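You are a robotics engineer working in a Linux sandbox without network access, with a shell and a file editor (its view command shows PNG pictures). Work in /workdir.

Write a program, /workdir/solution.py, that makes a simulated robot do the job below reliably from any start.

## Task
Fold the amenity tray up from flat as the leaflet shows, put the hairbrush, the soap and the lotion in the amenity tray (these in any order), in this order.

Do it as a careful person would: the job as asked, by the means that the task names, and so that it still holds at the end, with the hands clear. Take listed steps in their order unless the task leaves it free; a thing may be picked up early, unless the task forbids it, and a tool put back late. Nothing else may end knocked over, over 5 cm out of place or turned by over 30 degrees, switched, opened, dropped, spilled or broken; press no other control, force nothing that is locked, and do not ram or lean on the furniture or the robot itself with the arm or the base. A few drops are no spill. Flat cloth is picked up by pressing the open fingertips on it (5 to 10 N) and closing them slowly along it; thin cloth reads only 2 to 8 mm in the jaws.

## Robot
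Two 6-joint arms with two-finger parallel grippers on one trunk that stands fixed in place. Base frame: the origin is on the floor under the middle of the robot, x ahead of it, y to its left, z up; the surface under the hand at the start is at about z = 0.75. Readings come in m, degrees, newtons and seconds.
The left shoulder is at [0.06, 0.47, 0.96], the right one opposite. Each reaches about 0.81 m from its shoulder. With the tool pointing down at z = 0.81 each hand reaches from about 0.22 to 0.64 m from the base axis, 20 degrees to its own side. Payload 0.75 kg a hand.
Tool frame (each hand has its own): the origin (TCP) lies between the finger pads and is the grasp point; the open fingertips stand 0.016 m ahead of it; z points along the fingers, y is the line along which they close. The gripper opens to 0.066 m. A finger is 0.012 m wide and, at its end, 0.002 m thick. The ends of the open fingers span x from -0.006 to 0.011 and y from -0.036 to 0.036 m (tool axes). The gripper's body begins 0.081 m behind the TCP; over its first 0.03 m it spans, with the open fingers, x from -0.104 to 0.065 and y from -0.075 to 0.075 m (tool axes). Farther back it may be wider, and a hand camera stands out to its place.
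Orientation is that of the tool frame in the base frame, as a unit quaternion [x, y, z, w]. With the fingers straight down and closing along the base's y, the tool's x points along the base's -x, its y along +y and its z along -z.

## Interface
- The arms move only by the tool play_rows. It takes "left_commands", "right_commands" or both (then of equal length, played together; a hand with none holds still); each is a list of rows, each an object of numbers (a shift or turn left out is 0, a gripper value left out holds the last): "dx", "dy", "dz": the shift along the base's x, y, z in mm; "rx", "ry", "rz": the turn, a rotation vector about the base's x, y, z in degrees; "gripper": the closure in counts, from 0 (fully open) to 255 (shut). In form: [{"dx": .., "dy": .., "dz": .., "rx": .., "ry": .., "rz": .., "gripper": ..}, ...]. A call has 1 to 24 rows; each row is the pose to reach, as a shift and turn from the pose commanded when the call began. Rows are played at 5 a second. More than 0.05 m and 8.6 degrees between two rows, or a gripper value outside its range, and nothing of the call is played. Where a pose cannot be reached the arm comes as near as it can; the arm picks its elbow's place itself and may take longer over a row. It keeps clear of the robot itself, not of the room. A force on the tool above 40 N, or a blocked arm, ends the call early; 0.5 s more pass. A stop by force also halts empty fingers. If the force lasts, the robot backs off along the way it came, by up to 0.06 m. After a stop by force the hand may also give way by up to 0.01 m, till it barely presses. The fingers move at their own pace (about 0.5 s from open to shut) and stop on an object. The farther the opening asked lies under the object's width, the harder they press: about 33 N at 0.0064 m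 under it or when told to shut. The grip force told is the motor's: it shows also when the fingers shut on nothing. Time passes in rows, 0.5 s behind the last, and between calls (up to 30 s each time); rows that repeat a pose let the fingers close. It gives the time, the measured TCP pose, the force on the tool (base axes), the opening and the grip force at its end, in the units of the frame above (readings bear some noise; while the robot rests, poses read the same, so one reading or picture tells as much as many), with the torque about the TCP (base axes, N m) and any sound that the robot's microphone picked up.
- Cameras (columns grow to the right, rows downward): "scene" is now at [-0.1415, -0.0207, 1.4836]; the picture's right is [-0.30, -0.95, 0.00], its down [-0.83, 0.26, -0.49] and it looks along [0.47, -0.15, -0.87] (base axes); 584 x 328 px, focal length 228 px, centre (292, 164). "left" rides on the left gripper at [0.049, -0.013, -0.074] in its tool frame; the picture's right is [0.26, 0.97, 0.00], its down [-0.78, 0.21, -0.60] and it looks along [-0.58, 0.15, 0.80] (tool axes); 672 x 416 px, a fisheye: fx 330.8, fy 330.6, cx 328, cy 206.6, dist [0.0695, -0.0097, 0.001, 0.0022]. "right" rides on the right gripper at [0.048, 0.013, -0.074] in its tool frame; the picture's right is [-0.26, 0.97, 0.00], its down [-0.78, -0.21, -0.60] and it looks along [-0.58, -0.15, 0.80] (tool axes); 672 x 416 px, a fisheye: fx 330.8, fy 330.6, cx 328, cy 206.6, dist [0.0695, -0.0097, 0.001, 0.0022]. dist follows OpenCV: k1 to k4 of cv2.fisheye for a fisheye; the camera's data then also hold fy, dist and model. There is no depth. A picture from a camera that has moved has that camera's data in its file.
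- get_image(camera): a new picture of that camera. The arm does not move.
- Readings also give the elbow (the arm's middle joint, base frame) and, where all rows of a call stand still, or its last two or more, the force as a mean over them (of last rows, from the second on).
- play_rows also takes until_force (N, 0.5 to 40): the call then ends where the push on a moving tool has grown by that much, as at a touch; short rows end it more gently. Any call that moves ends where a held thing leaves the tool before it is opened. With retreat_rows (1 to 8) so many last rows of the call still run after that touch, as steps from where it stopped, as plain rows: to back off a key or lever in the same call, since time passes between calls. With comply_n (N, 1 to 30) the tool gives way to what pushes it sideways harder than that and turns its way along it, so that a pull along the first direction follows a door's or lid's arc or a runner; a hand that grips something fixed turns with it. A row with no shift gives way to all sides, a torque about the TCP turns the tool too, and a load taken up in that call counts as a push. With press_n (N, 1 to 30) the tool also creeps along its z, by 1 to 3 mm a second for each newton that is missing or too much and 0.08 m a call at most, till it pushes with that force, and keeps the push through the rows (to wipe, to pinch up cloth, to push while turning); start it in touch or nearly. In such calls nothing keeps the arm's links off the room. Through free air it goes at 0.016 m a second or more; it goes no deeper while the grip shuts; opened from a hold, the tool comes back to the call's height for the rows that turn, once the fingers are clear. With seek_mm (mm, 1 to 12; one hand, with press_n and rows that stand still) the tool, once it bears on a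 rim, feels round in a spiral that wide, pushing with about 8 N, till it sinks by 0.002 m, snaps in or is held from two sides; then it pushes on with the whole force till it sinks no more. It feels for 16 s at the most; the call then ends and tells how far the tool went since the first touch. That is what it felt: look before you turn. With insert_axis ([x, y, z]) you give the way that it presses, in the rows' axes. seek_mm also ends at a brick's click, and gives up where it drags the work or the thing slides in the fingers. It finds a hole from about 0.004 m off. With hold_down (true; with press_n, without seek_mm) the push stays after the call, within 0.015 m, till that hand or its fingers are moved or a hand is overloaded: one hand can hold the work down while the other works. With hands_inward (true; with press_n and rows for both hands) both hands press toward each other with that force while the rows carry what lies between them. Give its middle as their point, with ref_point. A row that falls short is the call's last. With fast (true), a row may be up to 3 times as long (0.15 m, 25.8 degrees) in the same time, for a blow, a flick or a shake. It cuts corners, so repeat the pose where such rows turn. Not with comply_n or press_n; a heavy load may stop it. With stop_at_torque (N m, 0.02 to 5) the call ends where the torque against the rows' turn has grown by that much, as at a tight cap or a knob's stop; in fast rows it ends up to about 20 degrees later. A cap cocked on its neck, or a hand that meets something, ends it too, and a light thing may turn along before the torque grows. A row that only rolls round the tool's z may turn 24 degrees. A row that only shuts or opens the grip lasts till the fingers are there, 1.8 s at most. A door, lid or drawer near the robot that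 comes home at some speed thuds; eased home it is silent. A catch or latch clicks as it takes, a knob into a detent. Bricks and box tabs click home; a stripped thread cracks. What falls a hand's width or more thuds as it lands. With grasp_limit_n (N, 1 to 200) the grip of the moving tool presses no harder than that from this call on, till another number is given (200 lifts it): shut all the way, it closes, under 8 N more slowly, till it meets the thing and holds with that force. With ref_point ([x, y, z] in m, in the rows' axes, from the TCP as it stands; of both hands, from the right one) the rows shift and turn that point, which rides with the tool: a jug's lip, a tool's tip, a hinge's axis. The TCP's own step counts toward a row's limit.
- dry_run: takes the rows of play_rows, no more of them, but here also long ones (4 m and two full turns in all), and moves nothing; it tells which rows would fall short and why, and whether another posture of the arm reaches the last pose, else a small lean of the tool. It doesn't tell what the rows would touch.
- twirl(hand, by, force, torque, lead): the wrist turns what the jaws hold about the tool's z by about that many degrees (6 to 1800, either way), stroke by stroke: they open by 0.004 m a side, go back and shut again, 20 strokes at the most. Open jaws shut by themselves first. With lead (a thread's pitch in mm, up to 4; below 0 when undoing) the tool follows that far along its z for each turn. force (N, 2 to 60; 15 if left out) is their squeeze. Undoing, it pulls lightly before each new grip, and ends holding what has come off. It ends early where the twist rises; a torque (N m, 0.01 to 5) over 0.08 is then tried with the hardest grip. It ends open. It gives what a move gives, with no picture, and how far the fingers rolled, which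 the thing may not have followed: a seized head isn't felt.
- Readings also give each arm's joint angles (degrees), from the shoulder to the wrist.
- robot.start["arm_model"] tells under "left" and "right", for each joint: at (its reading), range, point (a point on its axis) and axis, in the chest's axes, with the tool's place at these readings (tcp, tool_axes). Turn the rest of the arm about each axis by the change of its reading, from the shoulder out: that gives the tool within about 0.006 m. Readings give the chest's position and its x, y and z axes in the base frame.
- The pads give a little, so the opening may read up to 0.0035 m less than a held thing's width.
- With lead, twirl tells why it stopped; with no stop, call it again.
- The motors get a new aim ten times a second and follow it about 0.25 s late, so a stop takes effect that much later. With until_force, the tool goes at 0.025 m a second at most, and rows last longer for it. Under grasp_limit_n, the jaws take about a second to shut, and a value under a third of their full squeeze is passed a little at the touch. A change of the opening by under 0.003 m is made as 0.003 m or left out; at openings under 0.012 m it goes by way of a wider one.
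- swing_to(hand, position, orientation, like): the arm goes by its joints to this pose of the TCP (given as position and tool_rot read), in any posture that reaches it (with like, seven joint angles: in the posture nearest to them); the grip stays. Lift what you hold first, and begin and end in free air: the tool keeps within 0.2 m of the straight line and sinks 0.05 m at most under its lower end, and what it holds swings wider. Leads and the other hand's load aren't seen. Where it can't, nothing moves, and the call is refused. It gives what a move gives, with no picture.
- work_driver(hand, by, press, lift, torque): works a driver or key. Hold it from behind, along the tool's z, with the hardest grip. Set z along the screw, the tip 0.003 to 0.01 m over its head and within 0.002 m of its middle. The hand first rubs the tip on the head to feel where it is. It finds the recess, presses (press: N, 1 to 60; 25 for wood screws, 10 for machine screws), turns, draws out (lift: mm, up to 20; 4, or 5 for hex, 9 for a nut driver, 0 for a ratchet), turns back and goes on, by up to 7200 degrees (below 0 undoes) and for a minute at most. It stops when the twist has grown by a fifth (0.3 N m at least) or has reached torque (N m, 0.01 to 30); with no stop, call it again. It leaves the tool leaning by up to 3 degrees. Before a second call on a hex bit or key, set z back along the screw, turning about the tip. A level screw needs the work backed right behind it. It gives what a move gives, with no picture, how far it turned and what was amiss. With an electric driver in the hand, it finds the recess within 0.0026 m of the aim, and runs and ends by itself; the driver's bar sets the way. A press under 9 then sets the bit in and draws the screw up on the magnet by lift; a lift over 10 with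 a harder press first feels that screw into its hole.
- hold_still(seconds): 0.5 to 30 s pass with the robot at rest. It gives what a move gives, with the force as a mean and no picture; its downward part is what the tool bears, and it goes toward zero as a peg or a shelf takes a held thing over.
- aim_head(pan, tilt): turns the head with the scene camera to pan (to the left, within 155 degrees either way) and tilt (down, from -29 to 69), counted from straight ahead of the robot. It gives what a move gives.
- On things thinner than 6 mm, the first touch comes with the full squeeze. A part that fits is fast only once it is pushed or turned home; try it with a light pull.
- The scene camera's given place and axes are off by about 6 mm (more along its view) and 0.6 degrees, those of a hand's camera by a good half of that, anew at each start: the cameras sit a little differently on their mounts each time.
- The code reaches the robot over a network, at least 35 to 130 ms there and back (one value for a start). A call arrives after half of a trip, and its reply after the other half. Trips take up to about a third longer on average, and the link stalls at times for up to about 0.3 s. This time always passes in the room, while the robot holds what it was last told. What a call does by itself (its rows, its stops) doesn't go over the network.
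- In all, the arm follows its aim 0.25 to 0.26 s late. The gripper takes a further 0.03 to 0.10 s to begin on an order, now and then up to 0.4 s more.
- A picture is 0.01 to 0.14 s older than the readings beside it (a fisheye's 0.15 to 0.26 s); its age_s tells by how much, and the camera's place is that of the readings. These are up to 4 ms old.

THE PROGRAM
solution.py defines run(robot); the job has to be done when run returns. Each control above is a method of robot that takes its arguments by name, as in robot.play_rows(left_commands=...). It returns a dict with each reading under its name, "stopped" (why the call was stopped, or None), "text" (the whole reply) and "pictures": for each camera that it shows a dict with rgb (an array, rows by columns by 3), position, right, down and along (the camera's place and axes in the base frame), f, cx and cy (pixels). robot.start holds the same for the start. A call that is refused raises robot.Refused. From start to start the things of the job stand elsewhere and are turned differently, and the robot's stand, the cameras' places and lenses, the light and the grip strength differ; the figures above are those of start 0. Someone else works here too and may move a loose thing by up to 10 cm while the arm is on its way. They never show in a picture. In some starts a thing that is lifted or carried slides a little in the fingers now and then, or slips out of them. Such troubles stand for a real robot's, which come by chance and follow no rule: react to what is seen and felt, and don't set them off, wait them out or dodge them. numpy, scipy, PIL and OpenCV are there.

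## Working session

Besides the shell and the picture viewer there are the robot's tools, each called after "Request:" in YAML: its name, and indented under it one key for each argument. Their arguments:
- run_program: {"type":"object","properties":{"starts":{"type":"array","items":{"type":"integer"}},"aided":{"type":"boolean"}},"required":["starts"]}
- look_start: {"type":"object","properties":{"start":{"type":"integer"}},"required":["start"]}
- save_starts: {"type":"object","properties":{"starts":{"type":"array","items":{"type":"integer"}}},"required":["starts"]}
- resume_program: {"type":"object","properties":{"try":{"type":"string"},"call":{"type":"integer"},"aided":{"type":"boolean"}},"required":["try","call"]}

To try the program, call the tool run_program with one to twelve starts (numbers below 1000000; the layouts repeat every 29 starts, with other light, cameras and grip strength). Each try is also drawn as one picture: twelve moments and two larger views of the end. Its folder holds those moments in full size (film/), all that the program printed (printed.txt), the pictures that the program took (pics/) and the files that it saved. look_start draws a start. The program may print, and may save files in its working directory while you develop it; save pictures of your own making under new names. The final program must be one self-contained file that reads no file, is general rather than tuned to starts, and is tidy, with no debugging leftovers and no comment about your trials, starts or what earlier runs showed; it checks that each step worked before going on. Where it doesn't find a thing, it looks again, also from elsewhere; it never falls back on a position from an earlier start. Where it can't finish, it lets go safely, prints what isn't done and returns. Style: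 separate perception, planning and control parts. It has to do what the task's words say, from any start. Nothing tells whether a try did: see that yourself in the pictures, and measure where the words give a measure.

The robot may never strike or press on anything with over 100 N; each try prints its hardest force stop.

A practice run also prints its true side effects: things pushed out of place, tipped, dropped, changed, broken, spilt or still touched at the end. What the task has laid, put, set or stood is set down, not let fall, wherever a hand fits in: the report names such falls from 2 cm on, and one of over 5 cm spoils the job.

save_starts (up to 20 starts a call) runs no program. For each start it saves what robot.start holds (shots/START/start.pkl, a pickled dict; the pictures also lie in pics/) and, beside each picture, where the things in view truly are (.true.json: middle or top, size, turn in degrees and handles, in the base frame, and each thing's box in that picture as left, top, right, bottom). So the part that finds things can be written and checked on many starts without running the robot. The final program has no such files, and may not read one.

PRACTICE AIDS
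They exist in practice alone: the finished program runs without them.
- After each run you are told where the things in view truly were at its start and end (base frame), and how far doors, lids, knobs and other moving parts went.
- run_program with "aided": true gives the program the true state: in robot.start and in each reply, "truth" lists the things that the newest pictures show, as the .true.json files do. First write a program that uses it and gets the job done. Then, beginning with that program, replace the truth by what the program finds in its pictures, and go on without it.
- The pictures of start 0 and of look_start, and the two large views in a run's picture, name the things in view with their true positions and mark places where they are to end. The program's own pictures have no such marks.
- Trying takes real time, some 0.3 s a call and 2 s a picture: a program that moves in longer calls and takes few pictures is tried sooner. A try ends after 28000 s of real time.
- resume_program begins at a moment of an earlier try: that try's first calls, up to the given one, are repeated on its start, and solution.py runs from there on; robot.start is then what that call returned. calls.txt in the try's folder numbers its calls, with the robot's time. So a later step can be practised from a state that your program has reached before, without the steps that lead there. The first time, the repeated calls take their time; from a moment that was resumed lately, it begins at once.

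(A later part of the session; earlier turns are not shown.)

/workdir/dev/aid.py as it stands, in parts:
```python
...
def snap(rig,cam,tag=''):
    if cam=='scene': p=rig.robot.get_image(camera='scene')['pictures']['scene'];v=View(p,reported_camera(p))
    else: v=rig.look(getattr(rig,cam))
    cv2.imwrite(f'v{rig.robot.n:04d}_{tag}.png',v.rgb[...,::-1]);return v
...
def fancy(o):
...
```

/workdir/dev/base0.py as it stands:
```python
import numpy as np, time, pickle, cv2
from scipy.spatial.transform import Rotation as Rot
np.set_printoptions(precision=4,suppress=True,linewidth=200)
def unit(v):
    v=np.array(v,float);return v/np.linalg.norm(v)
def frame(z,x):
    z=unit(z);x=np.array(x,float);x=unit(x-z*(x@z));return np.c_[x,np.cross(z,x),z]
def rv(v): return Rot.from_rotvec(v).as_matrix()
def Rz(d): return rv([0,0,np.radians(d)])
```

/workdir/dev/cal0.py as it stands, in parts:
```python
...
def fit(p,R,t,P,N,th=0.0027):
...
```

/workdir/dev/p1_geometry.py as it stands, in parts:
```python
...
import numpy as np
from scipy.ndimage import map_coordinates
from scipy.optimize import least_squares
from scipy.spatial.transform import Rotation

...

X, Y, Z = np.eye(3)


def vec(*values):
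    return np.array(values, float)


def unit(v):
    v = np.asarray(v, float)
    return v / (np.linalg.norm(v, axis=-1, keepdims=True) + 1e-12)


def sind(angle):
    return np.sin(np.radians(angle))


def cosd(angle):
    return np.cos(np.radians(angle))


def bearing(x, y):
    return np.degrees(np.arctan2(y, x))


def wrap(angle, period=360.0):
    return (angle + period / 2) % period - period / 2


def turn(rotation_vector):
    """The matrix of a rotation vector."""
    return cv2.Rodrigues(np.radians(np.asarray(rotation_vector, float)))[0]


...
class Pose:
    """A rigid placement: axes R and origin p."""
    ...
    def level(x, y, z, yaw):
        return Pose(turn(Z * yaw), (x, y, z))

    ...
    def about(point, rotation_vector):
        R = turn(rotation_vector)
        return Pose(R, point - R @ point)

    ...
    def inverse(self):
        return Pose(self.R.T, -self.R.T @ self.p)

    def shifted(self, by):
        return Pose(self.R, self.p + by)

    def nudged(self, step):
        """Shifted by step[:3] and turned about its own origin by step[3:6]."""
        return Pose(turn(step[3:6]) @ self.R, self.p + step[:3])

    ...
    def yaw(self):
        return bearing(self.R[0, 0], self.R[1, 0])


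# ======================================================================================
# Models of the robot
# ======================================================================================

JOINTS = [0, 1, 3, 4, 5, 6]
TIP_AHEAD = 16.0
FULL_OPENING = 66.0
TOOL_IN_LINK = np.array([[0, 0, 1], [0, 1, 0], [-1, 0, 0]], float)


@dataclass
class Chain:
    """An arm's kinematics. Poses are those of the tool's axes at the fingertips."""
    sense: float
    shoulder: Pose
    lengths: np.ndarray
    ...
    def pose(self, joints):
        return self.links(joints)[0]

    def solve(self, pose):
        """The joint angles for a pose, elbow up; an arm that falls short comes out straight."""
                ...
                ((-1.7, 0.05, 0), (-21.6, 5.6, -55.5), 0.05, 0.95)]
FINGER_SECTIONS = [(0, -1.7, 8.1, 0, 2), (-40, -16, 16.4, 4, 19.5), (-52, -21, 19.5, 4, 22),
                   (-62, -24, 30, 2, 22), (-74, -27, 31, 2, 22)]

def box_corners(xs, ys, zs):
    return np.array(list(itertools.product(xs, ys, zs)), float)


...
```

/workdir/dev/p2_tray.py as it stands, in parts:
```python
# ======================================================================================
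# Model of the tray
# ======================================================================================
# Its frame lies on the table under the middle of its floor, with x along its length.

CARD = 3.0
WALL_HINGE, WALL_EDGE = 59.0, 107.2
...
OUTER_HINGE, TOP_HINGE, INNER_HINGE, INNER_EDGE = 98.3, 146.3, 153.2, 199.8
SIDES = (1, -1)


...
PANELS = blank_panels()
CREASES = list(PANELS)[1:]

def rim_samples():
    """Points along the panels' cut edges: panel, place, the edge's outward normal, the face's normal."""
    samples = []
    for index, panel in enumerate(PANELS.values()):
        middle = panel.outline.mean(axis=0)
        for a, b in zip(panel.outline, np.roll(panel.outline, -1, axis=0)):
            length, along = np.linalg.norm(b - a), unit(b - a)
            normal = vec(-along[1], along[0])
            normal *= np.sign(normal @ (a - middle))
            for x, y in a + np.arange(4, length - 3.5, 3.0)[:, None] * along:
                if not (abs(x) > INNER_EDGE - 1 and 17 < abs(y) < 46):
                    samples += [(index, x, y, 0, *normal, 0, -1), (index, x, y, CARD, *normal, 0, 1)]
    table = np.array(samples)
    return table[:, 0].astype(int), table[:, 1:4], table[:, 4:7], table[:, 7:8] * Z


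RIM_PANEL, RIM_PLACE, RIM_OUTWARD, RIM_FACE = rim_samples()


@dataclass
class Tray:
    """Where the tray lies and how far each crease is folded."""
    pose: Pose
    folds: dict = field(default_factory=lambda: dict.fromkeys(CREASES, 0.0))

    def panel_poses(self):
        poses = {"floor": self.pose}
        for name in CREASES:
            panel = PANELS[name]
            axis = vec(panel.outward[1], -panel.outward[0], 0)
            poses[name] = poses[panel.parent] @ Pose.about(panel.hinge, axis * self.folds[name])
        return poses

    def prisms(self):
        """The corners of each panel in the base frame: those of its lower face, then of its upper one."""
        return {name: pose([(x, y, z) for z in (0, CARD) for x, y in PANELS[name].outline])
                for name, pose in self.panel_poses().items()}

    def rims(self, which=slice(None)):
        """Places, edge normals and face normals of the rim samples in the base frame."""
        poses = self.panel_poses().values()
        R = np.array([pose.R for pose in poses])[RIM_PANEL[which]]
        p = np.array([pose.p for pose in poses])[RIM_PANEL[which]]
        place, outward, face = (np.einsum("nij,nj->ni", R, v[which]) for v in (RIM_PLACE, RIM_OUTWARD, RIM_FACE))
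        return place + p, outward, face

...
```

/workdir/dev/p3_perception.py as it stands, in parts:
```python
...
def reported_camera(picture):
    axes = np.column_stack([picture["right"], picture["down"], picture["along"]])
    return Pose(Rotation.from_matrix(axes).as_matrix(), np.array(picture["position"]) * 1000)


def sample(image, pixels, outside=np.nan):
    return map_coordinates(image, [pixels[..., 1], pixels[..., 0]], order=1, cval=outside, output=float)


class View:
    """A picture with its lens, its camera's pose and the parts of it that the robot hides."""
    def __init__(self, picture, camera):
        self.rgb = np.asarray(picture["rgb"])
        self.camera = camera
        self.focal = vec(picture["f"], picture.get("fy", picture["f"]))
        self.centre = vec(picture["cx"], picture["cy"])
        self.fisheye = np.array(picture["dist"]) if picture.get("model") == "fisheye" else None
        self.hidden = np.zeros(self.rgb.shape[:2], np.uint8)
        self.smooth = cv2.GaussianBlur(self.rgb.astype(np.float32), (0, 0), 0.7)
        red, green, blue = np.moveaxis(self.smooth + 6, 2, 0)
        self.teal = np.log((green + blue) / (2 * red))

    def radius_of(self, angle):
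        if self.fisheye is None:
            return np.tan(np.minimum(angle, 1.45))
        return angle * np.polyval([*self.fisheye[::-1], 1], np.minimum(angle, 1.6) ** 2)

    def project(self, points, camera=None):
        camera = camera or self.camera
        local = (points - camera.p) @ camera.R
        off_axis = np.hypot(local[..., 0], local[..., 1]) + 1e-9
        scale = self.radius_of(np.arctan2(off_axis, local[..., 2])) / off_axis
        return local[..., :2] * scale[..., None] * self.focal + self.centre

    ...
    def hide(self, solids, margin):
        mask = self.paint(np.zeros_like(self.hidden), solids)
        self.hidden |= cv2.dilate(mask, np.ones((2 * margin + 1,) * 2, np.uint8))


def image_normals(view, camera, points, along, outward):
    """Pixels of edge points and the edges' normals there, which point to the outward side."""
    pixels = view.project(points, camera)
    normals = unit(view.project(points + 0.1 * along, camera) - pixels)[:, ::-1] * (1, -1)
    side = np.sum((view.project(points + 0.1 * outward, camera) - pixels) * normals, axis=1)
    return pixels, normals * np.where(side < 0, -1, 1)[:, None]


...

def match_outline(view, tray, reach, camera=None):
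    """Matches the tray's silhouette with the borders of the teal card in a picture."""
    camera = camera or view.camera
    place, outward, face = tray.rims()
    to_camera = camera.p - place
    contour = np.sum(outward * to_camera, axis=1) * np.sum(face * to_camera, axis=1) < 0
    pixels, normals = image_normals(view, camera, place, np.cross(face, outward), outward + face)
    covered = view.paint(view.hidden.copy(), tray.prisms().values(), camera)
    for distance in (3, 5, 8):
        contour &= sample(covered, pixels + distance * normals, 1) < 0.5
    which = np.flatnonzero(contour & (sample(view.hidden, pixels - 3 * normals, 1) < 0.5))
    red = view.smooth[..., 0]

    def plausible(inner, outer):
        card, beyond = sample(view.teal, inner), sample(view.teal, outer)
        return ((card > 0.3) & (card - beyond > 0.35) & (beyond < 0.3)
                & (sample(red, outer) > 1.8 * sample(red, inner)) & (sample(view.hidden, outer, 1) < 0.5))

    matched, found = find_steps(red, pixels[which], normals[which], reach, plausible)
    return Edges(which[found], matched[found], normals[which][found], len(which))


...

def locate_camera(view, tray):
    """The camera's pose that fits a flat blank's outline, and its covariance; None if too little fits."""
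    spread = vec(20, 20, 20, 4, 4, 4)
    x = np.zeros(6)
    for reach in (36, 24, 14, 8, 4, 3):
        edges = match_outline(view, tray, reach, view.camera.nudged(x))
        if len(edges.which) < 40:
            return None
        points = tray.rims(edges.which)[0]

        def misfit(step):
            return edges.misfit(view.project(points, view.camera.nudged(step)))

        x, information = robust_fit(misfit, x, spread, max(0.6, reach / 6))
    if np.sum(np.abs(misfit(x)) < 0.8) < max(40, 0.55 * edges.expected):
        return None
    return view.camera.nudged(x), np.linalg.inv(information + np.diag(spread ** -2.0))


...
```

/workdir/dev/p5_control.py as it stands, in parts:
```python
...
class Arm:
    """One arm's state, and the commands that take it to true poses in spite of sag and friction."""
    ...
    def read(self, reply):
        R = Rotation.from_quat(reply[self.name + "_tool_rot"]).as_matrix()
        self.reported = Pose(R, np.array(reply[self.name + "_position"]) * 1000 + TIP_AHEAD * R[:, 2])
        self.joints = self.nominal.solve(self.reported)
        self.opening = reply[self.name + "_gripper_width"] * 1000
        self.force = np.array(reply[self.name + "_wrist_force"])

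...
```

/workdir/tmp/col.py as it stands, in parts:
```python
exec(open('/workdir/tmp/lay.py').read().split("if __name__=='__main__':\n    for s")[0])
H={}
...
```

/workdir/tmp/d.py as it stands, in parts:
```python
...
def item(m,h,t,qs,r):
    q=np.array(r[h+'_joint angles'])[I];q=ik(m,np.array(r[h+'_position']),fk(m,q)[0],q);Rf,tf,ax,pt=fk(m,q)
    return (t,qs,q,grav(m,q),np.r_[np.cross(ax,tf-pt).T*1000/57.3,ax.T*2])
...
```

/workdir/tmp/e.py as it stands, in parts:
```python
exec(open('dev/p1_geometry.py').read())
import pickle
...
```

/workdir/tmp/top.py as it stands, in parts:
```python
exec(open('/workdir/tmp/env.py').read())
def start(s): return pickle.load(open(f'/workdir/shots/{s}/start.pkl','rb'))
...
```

```bash
cd /workdir; mkdir -p dev/old; cp dev/p[0-9]*.py dev/aid.py dev/old/; mv dev/x*.py dev/base0.py dev/cal0.py dev/old/
python3 - <<'E'
import re
s=open('dev/p1_geometry.py').read()
s=s.replace("from scipy.ndimage import map_coordinates","from scipy import ndimage")
s=s.replace("from scipy.spatial.transform import Rotation","from scipy.spatial import ConvexHull, cKDTree\nfrom scipy.spatial.transform import Rotation")
s=s.replace("X, Y, Z = np.eye(3)\n","X, Y, Z = np.eye(3)\nSIDES = (1, -1)\nTABLE = 750.0\n")
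s=s.replace('''def turn(rotation_vector):''','''def ramp(value, low, high):
    return np.clip((value - low) / (high - low), 0, 1)


def turn(rotation_vector):''',1)
s=s.replace('''        return bearing(self.R[0, 0], self.R[1, 0])
''','''        return bearing(self.R[0, 0], self.R[1, 0])


def box_corners(xs, ys, zs):
    return np.array(list(itertools.product(xs, ys, zs)), float)


def points_along(polygon, spacing):
    """Points along the sides of a closed polygon."""
    return np.vstack([np.linspace(a, b, int(np.linalg.norm(b - a) / spacing) + 1, endpoint=False)
                      for a, b in zip(polygon, np.roll(polygon, -1, axis=0))])


def box_skin(low, high, spacing):
    """Points on the faces of a box."""
    grid = box_corners(*(np.linspace(a, b, int((b - a) / spacing) + 2) for a, b in zip(low, high)))
    return grid[np.any((grid == low) | (grid == high), axis=1)]
''')
i=s.index("def box_corners",s.index("FINGER_SECTIONS"))
s=s[:i].rstrip()+'''
# The rail, the motor, the hand camera, a bracket and the wrist.
HAND_BODY = [box_corners((-22, 22), (-76, 76), (-122, -96)), box_corners((-40, 30), (-22, 22), (-150, -96)),
             box_corners((22, 65), (-26, 26), (-112, -85)), box_corners((-115, -40), (-26, 26), (-158, -112)),
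             box_corners((-35, 35), (-35, 35), (-250, -150)), box_corners((-25, 30), (-50, 50), (-96, -74))]
PLATFORM_FRONT, PLATFORM_TOP = 195.0, 835.0


def finger_pieces(opening):
    """The corners of the convex pieces that make up both fingers."""
    rings = [box_corners((x0, x1), (y0 + opening / 2, y1 + opening / 2), (z,))
             for z, x0, x1, y0, y1 in FINGER_SECTIONS]
    return [np.vstack(pair) * (1, side, 1) for side in SIDES for pair in zip(rings, rings[1:])]


def faces_of(pieces):
    """The planes that bound each of some convex pieces."""
    return np.array([np.resize(np.unique(ConvexHull(piece).equations.round(6), axis=0), (8, 4)) for piece in pieces])


def gap_to(faces, points):
    """About how far the nearest point is from the nearest piece; negative inside one."""
    return (faces[..., :3] @ points.T + faces[..., 3:]).max(axis=1).min(initial=500.0)


BODY_FACES = faces_of(HAND_BODY)
FINGER_FACES = faces_of(finger_pieces(0)[:len(FINGER_SECTIONS) - 1])
BODY_SKIN = np.vstack([box_skin(piece[0], piece[-1], 22) for piece in HAND_BODY])


def hand_gap(pose, opening, points, fingers=True):
    """The clearance between a hand and some points."""
    local = pose.inverse()(points)
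    local = local[np.all(np.abs(local - (-25, 0, -120)) < (130, 116, 170), axis=1)]
    gap = gap_to(BODY_FACES, local)
    local[:, 1] = np.abs(local[:, 1]) - opening / 2
    return min(gap, gap_to(FINGER_FACES, local)) if fingers else gap


def hand_skin(pose, opening):
    return pose(np.vstack([BODY_SKIN, *finger_pieces(opening)]))

'''
open('dev/p1_geometry.py','w').write(s)

s=open('dev/p2_tray.py').read()
s=s.replace("# Model of the tray\n","# Models of the tray and the toiletries\n").replace("# Its frame lies","# The tray's frame lies").replace("SIDES = (1, -1)\n","""WALL_WIDTH, FLAP_WIDTH = WALL_EDGE - WALL_HINGE, INNER_EDGE - TOP_HINGE
RIM_HEIGHT = 52.0
""")
i=s.index("def rim_samples")
s=s[:i]+'''def rim_samples():
    """Points along the flat blank's cut edges, the edges' outward normals and the faces' normals."""
    samples = []
    for panel in PANELS.values():
        middle = panel.outline.mean(axis=0)
        for a, b in zip(panel.outline, np.roll(panel.outline, -1, axis=0)):
            length, along = np.linalg.norm(b - a), unit(b - a)
            normal = vec(-along[1], along[0])
            normal *= np.sign(normal @ (a - middle))
            for x, y in a + np.arange(4, length - 3.5, 3.0)[:, None] * along:
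                if not (abs(x) > INNER_EDGE - 1 and 17 < abs(y) < 46):
                    samples += [(x, y, 0, *normal, 0, -1), (x, y, CARD, *normal, 0, 1)]
    table = np.array(samples)
    return table[:, :3], table[:, 3:6], table[:, 6:] * Z


RIM_PLACE, RIM_OUTWARD, RIM_FACE = rim_samples()
PRISMS = {name: np.array([(x, y, z) for z in (0, CARD) for x, y in panel.outline]) for name, panel in PANELS.items()}
BORDERS = {name: points_along(np.array([(x, y, CARD / 2) for x, y in panel.outline]), 5)
           for name, panel in PANELS.items()}


@dataclass
class Tray:
    """Where the tray lies and how far each crease is folded."""
    pose: Pose
    folds: dict = field(default_factory=lambda: dict.fromkeys(CREASES, 0.0))
    name = "amenity tray"
    colours = ("teal",)
    radius = 210.0

    def panel_poses(self):
        poses = {"floor": self.pose}
        for name in CREASES:
            panel = PANELS[name]
            axis = vec(panel.outward[1], -panel.outward[0], 0)
            poses[name] = poses[panel.parent] @ Pose.about(panel.hinge, axis * self.folds[name])
        return poses

    def solids(self):
        return [pose(PRISMS[name]) for name, pose in self.panel_poses().items()]

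    def skin(self, without=()):
        """Points along the panels' borders."""
        return np.vstack([pose(BORDERS[name]) for name, pose in self.panel_poses().items() if name not in without])

    def at(self, pose):
        return Tray(pose, self.folds)

    def with_folds(self, changes):
        return Tray(self.pose, {**self.folds, **changes})

    def varied(self, step, folds):
        return Tray(self.pose.nudged(step), {name: angle + folds.get(name, 0) for name, angle in self.folds.items()})

    def reversed(self):
        """The same tray with its frame turned half round."""
        return Tray(self.pose @ Pose.level(0, 0, 0, 180),
                    {(kind, *(-sign for sign in signs)): angle for (kind, *signs), angle in self.folds.items()})


def end_folds(end, outer, top, inner):
    return {("outer", end): outer, ("top", end): top, ("inner", end): inner}


@dataclass
class Item:
    """One of the toiletries. Its frame lies at its middle, with x along its length and z up as it stands."""
    name: str
    colours: tuple
    size: np.ndarray
    round: bool
    pieces: list
    pose: Pose = field(default_factory=Pose)

    @staticmethod
    def carton(name, colour, *size):
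        return Item(name, (colour,), vec(*size), False, [box_corners(*np.outer(size, (-0.5, 0.5)))])

    @staticmethod
    def bottle(name, colours, *profile):
        circle = np.column_stack([cosd(np.arange(0, 360, 20)), sind(np.arange(0, 360, 20))])
        size = vec(profile[0][0], profile[0][0], profile[-1][1])
        rings = [np.column_stack([circle * width / 2, np.full(len(circle), z - size[2] / 2)]) for width, z in profile]
        return Item(name, colours, size, True, [np.vstack(pair) for pair in zip(rings, rings[1:])])

    @property
    def radius(self):
        return np.linalg.norm(self.size) / 2

    @property
    def height(self):
        return np.ptp(np.vstack(self.solids())[:, 2])

    def solids(self):
        return [self.pose(piece) for piece in self.pieces]

    def skin(self):
        if self.round:
            return np.vstack([np.linspace(*np.split(solid, 2), 8).reshape(-1, 3) for solid in self.solids()])
        return self.pose(box_skin(-self.size / 2, self.size / 2, 7))

    def at(self, pose):
        return replace(self, pose=pose)

    def varied(self, step, folds):
        return self.at(self.pose.nudged(step))


ITEMS = [Item.carton("hairbrush", "white", 130, 28, 20), Item.carton("soap", "pink", 60, 45, 22),
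         Item.bottle("lotion", ("amber", "dark", "white"), (32, 0), (32, 52), (22, 61), (22, 75))]

'''
open('dev/p2_tray.py','w').write(s)

s=open('dev/p3_perception.py').read()
s=s.replace("return map_coordinates(","return ndimage.map_coordinates(")
s=s.replace('''        self.teal = np.log((green + blue) / (2 * red))
''','''        self.teal = np.log((green + blue) / (2 * red))

    def table_colour(self):
        pixels = self.project(box_corners(np.arange(220, 700, 12), np.arange(-450, 560, 12), [TABLE]))
        colours = np.column_stack([sample(self.smooth[..., k], pixels, 0.0) for k in range(3)])
        warm = colours[colours[:, 0] > 1.12 * colours[:, 2]]
        if len(warm) < 20:
            return np.median(self.smooth, axis=(0, 1))
        return np.median(warm[warm[:, 1] >= np.percentile(warm[:, 1], 30)], axis=0)
''')
a=s.index("def match_outline");b=s.index("    for distance in (3, 5, 8)")
s=s[:a]+'''def match_outline(view, blank, reach, camera):
    """Matches the flat blank's silhouette with the borders of the teal card in a picture."""
    place, outward, face = blank.pose(RIM_PLACE), RIM_OUTWARD @ blank.pose.R.T, RIM_FACE
    to_camera = camera.p - place
    contour = np.sum(outward * to_camera, axis=1) * np.sum(face * to_camera, axis=1) < 0
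    pixels, normals = image_normals(view, camera, place, np.cross(face, outward), outward + face)
    covered = view.paint(view.hidden.copy(), blank.solids(), camera)
'''+s[b:]
s=s.replace("def locate_camera(view, tray):","def locate_camera(view, blank):").replace("match_outline(view, tray, reach, view.camera.nudged(x))","match_outline(view, blank, reach, view.camera.nudged(x))").replace("points = tray.rims(edges.which)[0]","points = blank.pose(RIM_PLACE[edges.which])")
s=s.rstrip()+'''


def shades_of(rgb, table):
    """How far each pixel is of each colour that matters, judged against the table's colour."""
    relative = np.log((rgb + 6) / (table + 6)).astype(np.float32)
    light = relative[..., 1]
    red, blue = relative[..., 0] - light, relative[..., 2] - light
    teal = ramp(-red, 0.25, 0.48) * ramp(-blue, -0.9, -0.7)
    grey = np.minimum(ramp(blue - red, 0.14, 0.3), ramp(-red, 0.02, 0.08)) * (1 - teal)
    dark = ramp(-light, 0.75, 1.05)
    return {"teal": teal, "white": grey * (1 - dark), "dark": dark * np.maximum(grey, ramp(-light, 1.5, 1.8) * (1 - teal)),
            "pink": np.minimum(ramp(blue + red, 0.18, 0.36), ramp(red, -0.04, 0.04)), "amber": ramp(-blue, 0.22, 0.42),
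            "bare": (np.abs(red - 0.03) < 0.14) * (blue < 0.13) * (blue > -0.5) * (light > -1.3)}


class Chart:
    """A picture redrawn on a level plane round a thing, and where it shows that thing's colours."""

    def __init__(self, view, thing, half, cell, veils=()):
        self.eye, self.cell = view.camera.p, cell
        self.corner = thing.pose.p - vec(half, half, 0)
        count = 16 * int(np.ceil(half / cell / 8))
        columns, rows = np.meshgrid(np.arange(count) * cell, np.arange(count) * cell)
        points = self.corner + np.stack([columns, rows, 0 * rows], axis=-1)
        pixels = view.project(points).astype(np.float32)
        shades = shades_of(cv2.remap(view.smooth, pixels, None, cv2.INTER_LINEAR), view.table_colour())
        self.shown = np.minimum(sum(shades[colour] for colour in thing.colours), 1)
        self.bare = shades["bare"]
        self.known = cv2.remap(1 - view.hidden, pixels, None, cv2.INTER_NEAREST).astype(np.float32)
        for colour in {"dark", *veils} - set(thing.colours):
            self.known *= 1 - cv2.dilate((shades[colour] > 0.6).astype(np.uint8), np.ones((3, 3), np.uint8))

    def paint(self, solids):
        mask = np.zeros(self.shown.shape, np.uint8)
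        for corners in solids:
            stretch = (self.eye[2] - self.corner[2]) / np.maximum(self.eye[2] - corners[:, 2:], 8)
            cells = (self.eye + (corners - self.eye) * stretch - self.corner)[:, :2] / self.cell
            cv2.fillConvexPoly(mask, cv2.convexHull(np.round(cells * 16).astype(np.int32)), 1, shift=4)
        return mask

    def soften(self, image, blur):
        """The known part of an image, blurred and thinned out so that its squares sum to an area."""
        factor = 2 ** int(np.clip(np.log2(blur / self.cell), 0, 4))
        small = cv2.resize(image * self.known, None, fx=1 / factor, fy=1 / factor, interpolation=cv2.INTER_AREA)
        return cv2.GaussianBlur(small, (0, 0), blur / self.cell / factor).ravel() * self.cell * factor

    def disc(self, radius):
        return cv2.getStructuringElement(cv2.MORPH_ELLIPSE, (2 * int(round(radius / self.cell)) + 1,) * 2)

    def agreement(self, thing):
        """The areas where the picture shows the thing as expected, and where it plainly does not."""
        mask = self.paint(thing.solids())
        known, shown = self.known > 0.5, self.shown > 0.5
        wrong = known & (shown != mask) & (cv2.dilate(mask, self.disc(14)) > 0)
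        wrong = cv2.morphologyEx(wrong.astype(np.uint8), cv2.MORPH_OPEN, self.disc(2.5))
        return vec(np.sum(known & shown & (mask > 0)), wrong.sum()) * self.cell ** 2


def fit_silhouette(charts, thing, play, loose=None):
    """Moves a thing, and bends its loose creases, until its silhouettes fit.

    play is how far its six coordinates may be off, loose the same for creases by their names.
    """
    loose = loose or {}
    spread = np.r_[play, list(loose.values())]
    free = np.flatnonzero(spread)
    grain = np.r_[1, 1, 2, np.full(3, 80 / thing.radius), np.full(len(loose), 1.5)]
    x = np.zeros(len(spread))

    def varied(x):
        return thing.varied(x[:6], dict(zip(loose, x[6:])))

    def drawn(x, blur):
        solids = varied(x).solids()
        return np.concatenate([chart.soften(chart.paint(solids), blur) for chart in charts])

    for blur in (7, 7, 7, 4, 4, 2.5, 2.5, 1.6, 1.6):
        residual = drawn(x, blur) - np.concatenate([chart.soften(chart.shown, blur) for chart in charts])
        steps = np.diag(grain * blur / 2)[free]
        J = np.column_stack([(drawn(x + step, blur) - drawn(x - step, blur)) / (2 * step.max()) for step in steps])
        weight, prior = 0.9 / blur, spread[free] ** -2.0
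        change = np.linalg.solve(weight * J.T @ J + np.diag(prior), weight * J.T @ residual + prior * x[free])
        x[free] -= change / max(1.0, np.abs(change / grain[free]).max() / (3 * blur))
    return varied(x)


def search(chart, guesses, count=1):
    """Slides and turns each guess over a chart; gives the best places, each with a score of up to 1."""
    evidence = (2 * chart.shown - 1) * chart.known
    clutter = (1 - chart.bare) * np.maximum(chart.shown, 0.5) * chart.known
    found = []
    for guess in guesses:
        for yaw in np.arange(0, 360, 6 if guess.radius > 100 else 12):
            turned = guess.at(guess.pose.nudged(vec(0, 0, 0, 0, 0, yaw)))
            mask = chart.paint(turned.solids())
            ring = cv2.dilate(mask, chart.disc(12)) - cv2.dilate(mask, chart.disc(4))
            left, top, width, height = cv2.boundingRect(mask | ring)
            inner, outer = (m[top:top + height, left:left + width].astype(np.float32) for m in (mask, ring))
            scores = (cv2.matchTemplate(evidence.astype(np.float32), inner / inner.sum(), cv2.TM_CCORR)
                      - cv2.matchTemplate(clutter.astype(np.float32), outer / outer.sum(), cv2.TM_CCORR))
            for _ in range(count):
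                _, score, _, (column, row) = cv2.minMaxLoc(scores)
                found.append((score, turned.at(turned.pose.shifted(vec(column - left, row - top, 0) * chart.cell))))
                cv2.circle(scores, (column, row), int(guess.radius / chart.cell), -9, -1)
    best = []
    for score, thing in sorted(found, key=lambda pair: -pair[0]):
        if all(np.linalg.norm(thing.pose.p - other.pose.p) > thing.radius for _, other in best):
            best.append((score, thing))
    return best[:count]


class Bench:
    """The table's front edge and what may stand on it, as far as one picture from the head tells."""
    CELL = 12.0

    def __init__(self, view, tray, items):
        free = shades_of(view.smooth, view.table_colour())["bare"].astype(np.uint8)
        known = np.zeros_like(free)
        for thing in (tray, *items):
            view.paint(known, thing.solids())
        free |= cv2.dilate(known, np.ones((11, 11), np.uint8))
        free = cv2.morphologyEx(free, cv2.MORPH_CLOSE, np.ones((3, 3), np.uint8))
        self.front = self.front_edge(view, np.vstack([thing.skin() for thing in (tray, *items)])[:, 0].min())

        xs, ys, zs = np.arange(self.front + 15, 900, self.CELL), np.arange(-560, 561, self.CELL), np.arange(0, 330, self.CELL)
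        grid = box_corners(xs, ys, zs + TABLE).reshape(len(xs), len(ys), len(zs), 3)
        filled = np.logical_and.accumulate(sample(free, view.project(grid), 1) < 0.5, axis=2)
        clutter = grid[filled & ~ndimage.binary_erosion(filled)]
        platform = box_corners([PLATFORM_FRONT], ys, np.arange(TABLE, PLATFORM_TOP, self.CELL))
        self.fixed = np.vstack([clutter, platform, self.board_under(items)])
        self.ground = cKDTree(self.fixed[self.fixed[:, 2] < TABLE + 10, :2])

    @staticmethod
    def front_edge(view, nearest):
        """Where the lit top ends on the robot's side of the nearest thing that lies on it."""
        xs = np.arange(nearest - 120, nearest + 100, 3.0)
        grid = box_corners(xs, np.arange(-350, 500, 10.0), [TABLE]).reshape(len(xs), -1, 3)
        profile = np.log(sample(view.smooth[..., 0], view.project(grid), 0.0) + 6)
        rise = np.median(profile[4:] - profile[:-4], axis=1)
        peaks = np.flatnonzero((rise > 0.08) & (rise == ndimage.maximum_filter1d(rise, 7)))
        return xs[peaks[-1] + 2] if len(peaks) else nearest

    @staticmethod
    def board_under(items):
        """Points on the board that the toiletries lie on, which has the table's colour."""
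        frame = max(items, key=lambda item: item.size[0]).pose
        local = frame.inverse()(np.vstack([item.skin() for item in items]))
        low, high = local.min(axis=0) - 22, local.max(axis=0) + 22
        points = frame(box_corners(*(np.linspace(low[k], high[k], 18) for k in range(2)), [0]))
        return points * (1, 1, 0) + Z * (TABLE + 8)

    def room(self, points):
        """How far some points are, seen from above, from whatever stands on the table."""
        return self.ground.query(points[:, :2], distance_upper_bound=60)[0].min(initial=60)

    def carries(self, pose):
        """Whether a tray's floor rests on the table at this pose."""
        return pose.p[0] > self.front + 55 and pose(PRISMS["floor"])[:, 0].min() > self.front - 12

'''
open('dev/p3_perception.py','w').write(s)
E
cat > tmp/env.py <<'E'
import sys,glob,pickle,json,time
exec(''.join(open(f).read() for f in sorted(glob.glob('/workdir/dev/p[0-9]*.py')))+open('/workdir/dev/aid.py').read())
def load_cp(f): return fancy(pickle.load(open(f,'rb')))
def start(s): return pickle.load(open(f'/workdir/shots/{s}/start.pkl','rb'))
def truth(s):
    T={}
    for f in glob.glob(f'/workdir/shots/{s}/pics/*.true.json'):
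        d=json.load(open(f));d=d if isinstance(d,list) else d.get('things',d)
        for t in d: T[t['name']]=t
    return T
def montage(ims,cols,scale=1):
    h=max(i.shape[0] for i in ims);w=max(i.shape[1] for i in ims);ims=[cv2.copyMakeBorder(np.ascontiguousarray(i),0,h-i.shape[0],0,w-i.shape[1],0) for i in ims]
    while len(ims)%cols: ims.append(ims[0]*0)
    cv2.imwrite('/workdir/tmp/m.png',cv2.resize(np.vstack([np.hstack(ims[i:i+cols]) for i in range(0,len(ims),cols)])[...,::-1],None,fx=scale,fy=scale,interpolation=cv2.INTER_AREA if scale<1 else cv2.INTER_CUBIC))
def outline(v,things,im=None,col=(255,0,0)):
    im=v.rgb.copy() if im is None else im
    for t in things:
        m=v.paint(np.zeros_like(v.hidden),t.solids());im[(m-cv2.erode(m,np.ones((3,3),np.uint8)))>0]=col
    return im
E
cat > tmp/sv.py <<'E'
exec(open('/workdir/tmp/env.py').read())
def survey(v):
    out=[]
    for th in [Tray(Pose(p=(430,100,TABLE)))]+[it.at(Pose(p=(420,-150,TABLE+6+it.size[2]/2))) for it in ITEMS]:
        c=search(Chart(v,th,520,4),[th],2);t=c[0][1]
        ch=Chart(v,t,t.radius+70,2);t=search(ch,[t])[0][1];t=fit_silhouette([ch],t,vec(15,15,0,0,0,10));out.append((t,c[0][0],c[1][0],ch.agreement(t)))
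    return out
if __name__=='__main__':
  for s in map(int,sys.argv[1:]):
    p=pickle.load(open(f'/workdir/runs/055_start{-s}/views.pkl','rb'))[0]['pic'] if s<0 else start(s)['pictures']['scene'];v=View(p,reported_camera(p));T=truth(abs(s));t0=time.time()
    o=survey(v);b=Bench(v,o[0][0],[a[0] for a in o[1:]]);txt=''
    for t,s1,s2,ag in o:
        e=t.pose.p[:2]-np.array(T[t.name]['centre'][:2])*1000 if t.name in T else vec(99,99);txt+=f' | {e[0]:.0f} {e[1]:.0f} {wrap(t.pose.yaw-T.get(t.name,{}).get("yaw",0),180):.0f} s {s1:.2f} {s2:.2f} w{ag[1]/max(1,ag[0]):.2f}'
    print(s,txt,'front %.0f'%b.front,len(b.fixed),'%.1fs'%(time.time()-t0))
E
python3 tmp/sv.py -7 -13 -21 -27 0 1 2 3 4 5 6 8 9 10 11 12
```

```text
-7  | 5 -5 0 s 0.81 0.00 w0.07 | 9 -8 -0 s 0.90 0.51 w0.02 | 9 -8 -7 s 0.84 0.28 w0.00 | 218 -209 -17 s 0.53 0.39 w0.52 front 382 5938 0.8s
-13  | 7 12 0 s 0.79 0.00 w0.05 | 9 10 1 s 0.81 0.68 w0.01 | 10 10 -1 s 0.73 0.26 w0.02 | -74 -66 49 s 0.51 0.48 w0.59 front 336 7600 0.8s
-21  | 1 1 -0 s 0.76 0.00 w0.10 | 3 -1 -1 s 0.84 0.67 w0.11 | 2 1 -2 s 0.69 0.27 w0.01 | 139 -497 -51 s 0.44 0.39 w1.12 front 330 7936 0.8s
-27  | 1 6 1 s 0.78 0.00 w0.01 | 7 4 1 s 0.76 0.67 w0.00 | 7 2 -1 s 0.58 0.33 w0.04 | 550 87 -23 s 0.37 0.37 w1.09 front 219 10003 0.8s
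0  | 16 -1 0 s 0.82 0.00 w0.01 | 16 -9 -1 s 0.91 0.63 w0.07 | 14 -9 -4 s 0.80 0.37 w0.01 | 207 220 -1 s 0.42 0.39 w0.78 front 291 9378 0.8s
1  | -3 -11 -0 s 0.79 0.00 w0.08 | 1 -12 -0 s 0.79 0.49 w0.00 | 0 -10 -1 s 0.72 0.41 w0.03 | -50 -77 53 s 0.63 0.62 w1.01 front 277 11842 0.8s
2  | 3 4 -0 s 0.80 0.00 w0.07 | 7 4 -0 s 0.82 0.61 w0.01 | 6 4 -2 s 0.80 0.46 w0.00 | 571 37 -43 s 0.42 0.39 w1.10 front 218 11543 0.8s
3  | 5 -3 -0 s 0.80 -0.05 w0.04 | 8 -7 -0 s 0.79 0.58 w0.01 | 8 -7 -6 s 0.82 0.24 w0.05 | 140 253 -6 s 0.42 0.38 w0.71 front 282 9192 0.8s
4  | 16 9 0 s 0.80 0.00 w0.00 | 18 2 -0 s 0.73 0.48 w0.00 | 446 459 -67 s 0.67 0.54 w0.11 | -103 -405 4 s 0.52 0.33 w1.30 front 231 11345 0.8s
5  | 7 -4 -0 s 0.86 0.00 w0.00 | 14 -9 -2 s 0.87 0.68 w0.19 | 8 -11 -0 s 0.57 0.04 w0.11 | 51 61 -85 s 0.67 0.59 w0.52 front 222 10378 0.8s
6  | 12 2 1 s 0.82 0.00 w0.01 | 10 -7 0 s 0.86 0.58 w0.00 | 13 -6 0 s 0.81 0.42 w0.00 | 526 243 -69 s 0.44 0.37 w1.10 front 222 10628 0.8s
8  | -8 -19 2 s 0.77 -0.02 w0.10 | -1 -13 1 s 0.86 0.65 w0.00 | 1 -14 2 s 0.63 0.38 w0.00 | 186 24 77 s 0.38 0.36 w1.02 front 210 10969 0.8s
9  | 22 15 0 s 0.88 0.00 w0.01 | 24 7 1 s 0.87 0.59 w0.03 | 23 5 -0 s 0.76 0.39 w0.02 | 89 83 49 s 0.66 0.65 w0.29 front 343 9023 0.8s
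10  | -7 10 -0 s 0.81 0.00 w0.06 | -5 9 1 s 0.76 0.51 w0.00 | -5 10 1 s 0.77 0.00 w0.01 | -97 -59 69 s 0.72 0.70 w0.69 front 273 8824 0.8s
11  | 0 -7 -2 s 0.76 -0.04 w0.03 | -2 -5 -0 s 0.75 0.66 w0.00 | -2 -3 -3 s 0.70 0.00 w0.02 | 297 -259 -15 s 0.55 0.42 w0.89 front 221 11759 0.8s
12  | 13 -3 -1 s 0.78 0.00 w0.04 | 10 -4 -1 s 0.92 0.54 w0.03 | 12 -6 -2 s 0.78 0.60 w0.01 | 200 385 -30 s 0.41 0.36 w0.94 front 339 9415 0.8s
```

```bash
cd /workdir; python3 - <<'E'
s=open('dev/p3_perception.py').read()
s=s.replace('''        self.shown = np.minimum(sum(shades[colour] for colour in thing.colours), 1)
''','''        self.main = shades[thing.colours[0]]
        beside = cv2.dilate(cv2.morphologyEx(self.main, cv2.MORPH_OPEN, self.disc(2.5)), self.disc(24)) > 0.6
        self.shown = np.minimum(self.main + beside * sum(shades[colour] for colour in thing.colours[1:]), 1)
''')
s=s.replace("evidence = (2 * chart.shown - 1) * chart.known","evidence = (chart.shown + chart.main - 1) * chart.known")
s=s.replace("clutter = (1 - chart.bare) * np.maximum(chart.shown, 0.5) * chart.known","clutter = np.maximum(chart.shown, 0.6 * (1 - chart.ground))")
s=s.replace('self.bare = shades["bare"]','self.ground = np.maximum(shades["bare"], shades["teal"])')
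open('dev/p3_perception.py','w').write(s)
E
python3 tmp/sv.py -7 -13 -21 -27 0 1 2 3 4 5 6 8 9 10 11 12
```

```text
Traceback (most recent call last):
  File "/workdir/tmp/sv.py", line 11, in <module>
    o=survey(v);b=Bench(v,o[0][0],[a[0] for a in o[1:]]);txt=''
  File "/workdir/tmp/sv.py", line 6, in survey
    ch=Chart(v,t,t.radius+70,2);t=search(ch,[t])[0][1];t=fit_silhouette([ch],t,vec(15,15,0,0,0,10));out.append((t,c[0][0],c[1][0],ch.agreement(t)))
                                                                                                                          ~^^^
IndexError: list index out of range
```

```bash
cd /workdir; sed -i 's/c\[1\]\[0\],ch/c[1][0] if len(c)>1 else -1,ch/' tmp/sv.py; python3 tmp/sv.py -7 -13 -21 -27 0 1 2 3 4 5 6 8 9 10 11 12 | cut -d'|' -f3-
```

```text
 9 -8 -0 s 0.82 0.54 w0.02 | 9 -8 -7 s 0.83 0.20 w0.00 | 8 -5 -59 s -0.14 -1.00 w0.90 front 382 6141 0.8s
 9 10 1 s 0.81 0.50 w0.01 | 10 10 -1 s 0.73 0.20 w0.02 | -53 -489 -88 s -0.59 -0.77 w6.07 front 336 7600 0.8s
 3 -1 -1 s 0.80 0.48 w0.11 | 2 1 -2 s 0.69 0.20 w0.01 | -48 -439 -32 s -0.79 -0.88 w12.11 front 330 7936 0.8s
 7 4 1 s 0.75 0.49 w0.00 | 7 2 -1 s 0.56 0.21 w0.04 | 38 -435 8 s -0.31 -0.32 w4.30 front 219 10166 0.8s
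 16 -9 -1 s 0.87 0.50 w0.07 | 14 -9 -4 s 0.80 0.27 w0.01 | 11 -8 -64 s -0.19 -0.52 w0.86 front 291 9564 0.8s
 1 -12 -0 s 0.78 0.49 w0.00 | 0 -10 -1 s 0.72 0.19 w0.03 | -7 -4 70 s -0.34 -1.00 w1.57 front 277 11827 0.8s
 7 4 -0 s 0.79 0.52 w0.01 | 6 4 -2 s 0.80 0.02 w0.00 | 4 4 -37 s -0.22 -1.00 w0.68 front 218 11698 0.8s
 8 -7 -0 s 0.77 0.50 w0.01 | 8 -7 -6 s 0.82 -0.11 w0.05 | -31 -305 -29 s -0.32 -0.60 w3.38 front 282 9350 0.8s
 18 2 -0 s 0.72 0.45 w0.00 | 17 0 -1 s 0.54 0.21 w0.08 | 53 -454 80 s -0.18 -0.22 w3.25 front 232 11569 0.8s
 14 -9 -2 s 0.83 0.51 w0.19 | 8 -11 -0 s 0.53 -0.23 w0.11 | 3 -10 75 s -0.57 -0.73 w1.44 front 222 10379 0.8s
 10 -7 0 s 0.85 0.53 w0.00 | 13 -6 0 s 0.81 0.01 w0.00 | -348 -127 0 s -0.58 -1.00 w0.00 front -10 18619 0.8s
 -1 -13 1 s 0.86 0.47 w0.00 | 1 -14 2 s 0.63 0.20 w0.00 | -0 -15 80 s -0.34 -0.49 w0.80 front 210 11117 0.8s
 24 7 1 s 0.83 0.50 w0.03 | 23 5 -0 s 0.73 0.25 w0.02 | 79 -398 6 s -0.32 -0.50 w4.81 front 343 9023 0.8s
 -5 9 1 s 0.74 0.52 w0.00 | -5 10 1 s 0.76 -0.39 w0.01 | -0 12 48 s -0.50 -0.60 w1.28 front 273 8871 0.8s
 -2 -5 -0 s 0.70 0.53 w0.00 | -2 -3 -3 s 0.69 -0.31 w0.02 | -7 -1 -4 s -0.20 -0.60 w0.67 front 221 11901 0.8s
 10 -4 -1 s 0.83 0.47 w0.03 | 12 -6 -2 s 0.77 0.08 w0.01 | -390 -102 -51 s -0.58 -0.59 w0.00 front 70 15837 0.8s
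```

```bash
cd /workdir; cat > tmp/a.py <<'E'
exec(open('/workdir/tmp/env.py').read())
ims=[]
for s in (7,13,21,27):
    p=pickle.load(open(f'/workdir/runs/055_start{s}/views.pkl','rb'))[0]['pic'];v=View(p,reported_camera(p));T=truth(s);c=np.array(T['lotion']['centre'])*1000
    x,y=v.project(c).astype(int);sl=np.s_[y-20:y+20,x-20:x+20];sh=shades_of(v.smooth,v.table_colour())
    rel=np.log((v.smooth+6)/(v.table_colour()+6));b=rel[...,2]-rel[...,1];print(b[sl].min(),v.table_colour())
    ims+=[v.rgb[sl],(np.dstack([sh['amber'],sh['white'],sh['dark']])[sl]*255).astype(np.uint8)]
montage(ims,8,5)
E
python3 tmp/a.py
```

```text
-0.7090440415239834 [143.7 137.7 110.9]
-0.4994968271953529 [179.5 166.9 137. ]
-0.29547479425423706 [150.8 151.6 128.3]
-0.6765630141442395 [155.8 154.  125.8]
```

View /workdir/tmp/m.png

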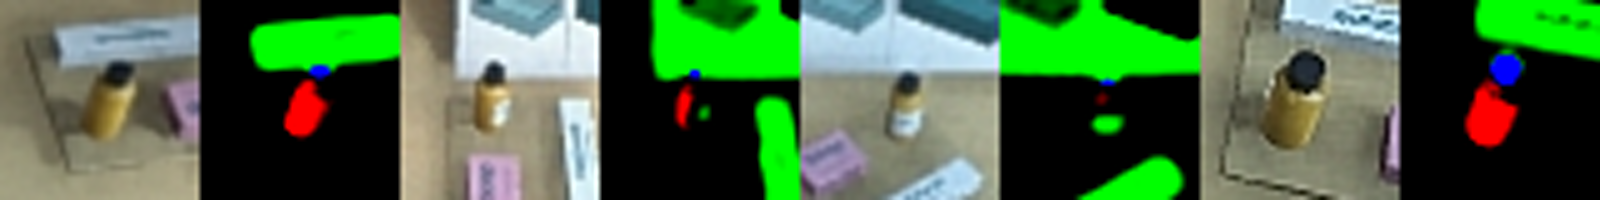

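```bash
cd /workdir; python3 - <<'E'
s=open('dev/p3_perception.py').read()
a=s.index("        self.main = shades");b=s.index("    def paint(self, solids):")
s=s[:a]+'''        main, *others = (shades[colour] for colour in thing.colours)
        self.shown = np.minimum(main + sum(others) * self.patches(main, 24), 1)
        self.ground = np.maximum(shades["bare"], shades["teal"])
        self.known = cv2.remap(1 - view.hidden, pixels, None, cv2.INTER_NEAREST).astype(np.float32)
        for colour in {"dark", "white", "pink", "amber"} - set(thing.colours):
            self.known *= 1 - self.patches(shades[colour], 1) * (self.shown < 0.5)

    def disc(self, radius):
        return cv2.getStructuringElement(cv2.MORPH_ELLIPSE, (2 * int(round(radius / self.cell)) + 1,) * 2)

    def patches(self, shade, margin):
        """Where a colour covers more than a thin line, with a margin round it."""
        return cv2.dilate(cv2.morphologyEx((shade > 0.6).astype(np.uint8), cv2.MORPH_OPEN, self.disc(2.5)), self.disc(margin))

'''+s[b:]
a=s.index("    def disc(self, radius):",s.index("def soften"));b=s.index("    def agreement")
s=s[:a]+s[b:]
s=s.replace("half, cell, veils=()","half, cell").replace("(chart.shown + chart.main - 1)","(2 * chart.shown - 1)")
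s=s.replace("np.maximum(chart.shown, 0.6 * (1 - chart.ground))","np.maximum(chart.shown, 0.4 * (1 - chart.ground))")
s=s.replace('''        warm = colours[colours[:, 0] > 1.12 * colours[:, 2]]
        if len(warm) < 20:
            return np.median(self.smooth, axis=(0, 1))
''','''        colours = colours[colours[:, 1] > 0]
        if len(colours) < 50:
            colours = self.smooth[::8, ::8].reshape(-1, 3)
        warmth = np.log((colours[:, 0] + 6) / (colours[:, 2] + 6))
        warm = colours[warmth >= min(0.11, np.percentile(warmth, 90) - 0.08)]
''')
open('dev/p3_perception.py','w').write(s)
s=open('dev/p2_tray.py').read()
s=s.replace('("amber", "dark", "white")','("amber", "dark")')
open('dev/p2_tray.py','w').write(s)
E
cat > tmp/a.py <<'E'
exec(open('/workdir/tmp/env.py').read())
class R: pass
ims=[]
for s in range(29):
    st=start(s);T=truth(s)
    if 'hairbrush' not in T: continue
    r=R();r.start=st;arm=Arm('right',st);p=st['pictures']['right'];v=View(p,reported_camera(p));v.hide([arm.pose(q) for q in finger_pieces(66)],5)
    c=np.mean([T[n]['centre'] for n in('soap','lotion','hairbrush')],axis=0)*1000;px=v.project(c)
    if not(90<px[0]<590 and 60<px[1]<380): continue
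    txt='';F=[]
    for it in ITEMS:
        th=it.at(Pose(p=(c[0],c[1],TABLE+8+it.size[2]/2)));cs=search(Chart(v,th,220,2),[th],2);t=cs[0][1]
        ch=Chart(v,t,t.radius+40,0.6);t=fit_silhouette([ch],t,vec(15,15,8,0,0,0 if it.round else 10));ag=ch.agreement(t);F.append(t)
        e=t.pose.p-np.array(T[t.name]['centre'])*1000;txt+=f' | {e[0]:.0f} {e[1]:.0f} {e[2]:.0f} s {cs[0][0]:.2f} {cs[-1][0]:.2f} a{ag[0]:.0f} w{ag[1]/max(1,ag[0]):.2f}'
    print(s,txt);x,y=int(np.clip(px[0]-130,0,412)),int(np.clip(px[1]-110,0,196));ims.append(outline(v,F)[y:y+220,x:x+260])
montage(ims[:12],4,1.5)
E
python3 tmp/a.py
```

```text
0  | 42 152 104 s 0.37 -0.05 a14256 w0.20 | 49 -35 14 s 0.05 -0.21 a1701 w0.00 | 118 -6 0 s -0.20 -0.20 a0 w0.00
1  | -16 9 -6 s 0.60 0.55 a4238 w0.00 | -13 14 11 s 0.28 -0.17 a1795 w0.02 | 2 3 -42 s 0.12 -0.17 a751 w0.23
3  | -20 7 1 s 0.63 0.45 a4537 w0.00 | -20 9 -11 s 0.64 -0.14 a3062 w0.02 | 4 -6 6 s -0.11 -0.21 a342 w0.30
5  | -7 -4 5 s 0.83 0.48 a4035 w0.00 | -4 -4 -1 s 0.78 -0.14 a2803 w0.04 | 142 135 1 s -0.11 -0.13 a0 w0.00
7  | -4 12 -3 s 0.86 0.54 a5128 w0.00 | -0 9 -8 s 0.63 -0.18 a2911 w0.03 | 4 9 -27 s -0.05 -0.18 a866 w0.13
9  | -8 -14 4 s 0.81 0.49 a4092 w0.00 | -3 -19 -6 s 0.78 -0.09 a3243 w0.01 | 37 -90 2 s -0.09 -0.13 a0 w0.00
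10  | 12 -11 7 s 0.68 0.50 a4298 w0.01 | 10 -12 2 s 0.65 -0.15 a2858 w0.10 | 29 -7 -22 s 0.22 -0.13 a1248 w0.08
12  | 2 3 1 s 0.58 0.46 a4225 w0.01 | 2 9 -1 s 0.70 -0.17 a3127 w0.04 | 29 -5 -46 s -0.04 -0.13 a693 w0.31
13  | -7 -4 -14 s 0.73 0.40 a4262 w0.00 | -15 -0 -1 s 0.61 -0.11 a2881 w0.05 | 3 -0 -27 s 0.08 -0.11 a1265 w0.15
14  | 6 -1 14 s 0.90 0.63 a6471 w0.00 | 20 -5 -6 s 0.76 -0.16 a3559 w0.05 | 40 -6 -44 s -0.02 -0.15 a1211 w0.13
15  | 5 -2 5 s 0.76 0.53 a5052 w0.00 | 4 -3 6 s 0.83 -0.16 a3528 w0.04 | 144 19 -24 s -0.17 -0.26 a0 w0.00
18  | 1 -33 14 s 0.90 0.45 a5979 w0.01 | 6 -34 5 s 0.50 -0.16 a2620 w0.01 | 26 -39 -35 s 0.10 -0.14 a1161 w0.11
19  | -1 25 -1 s -0.20 -0.24 a321 w0.00 | 20 -17 -4 s 0.37 -0.22 a2373 w0.01 | 59 -35 -50 s -0.01 -0.24 a1383 w0.28
20  | -23 -3 -18 s 0.58 0.48 a3892 w0.01 | -17 5 -1 s 0.57 -0.12 a2748 w0.04 | -7 -8 -23 s 0.25 -0.12 a1317 w0.06
21  | 2 5 2 s 0.53 0.34 a4122 w0.00 | 2 5 0 s 0.43 -0.20 a2105 w0.00 | 23 3 -31 s 0.25 -0.17 a938 w0.11
23  | 1 12 -6 s 0.60 0.50 a3740 w0.01 | 5 11 -3 s 0.65 -0.15 a3057 w0.01 | 12 -7 -24 s 0.08 -0.17 a725 w0.32
24  | -3 4 3 s 0.70 0.47 a4512 w0.00 | -4 -1 -1 s 0.74 -0.12 a3155 w0.03 | 17 226 0 s -0.11 -0.11 a0 w0.00
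25  | -1 1 1 s 0.52 0.51 a4346 w0.01 | 0 -6 -2 s 0.77 -0.16 a3494 w0.01 | 18 -17 -45 s -0.10 -0.18 a782 w0.23
28  | 0 -31 -21 s 0.47 0.43 a3931 w0.01 | 3 -13 1 s 0.65 -0.19 a3057 w0.03 | 22 -34 -34 s 0.17 -0.17 a1229 w0.07
```

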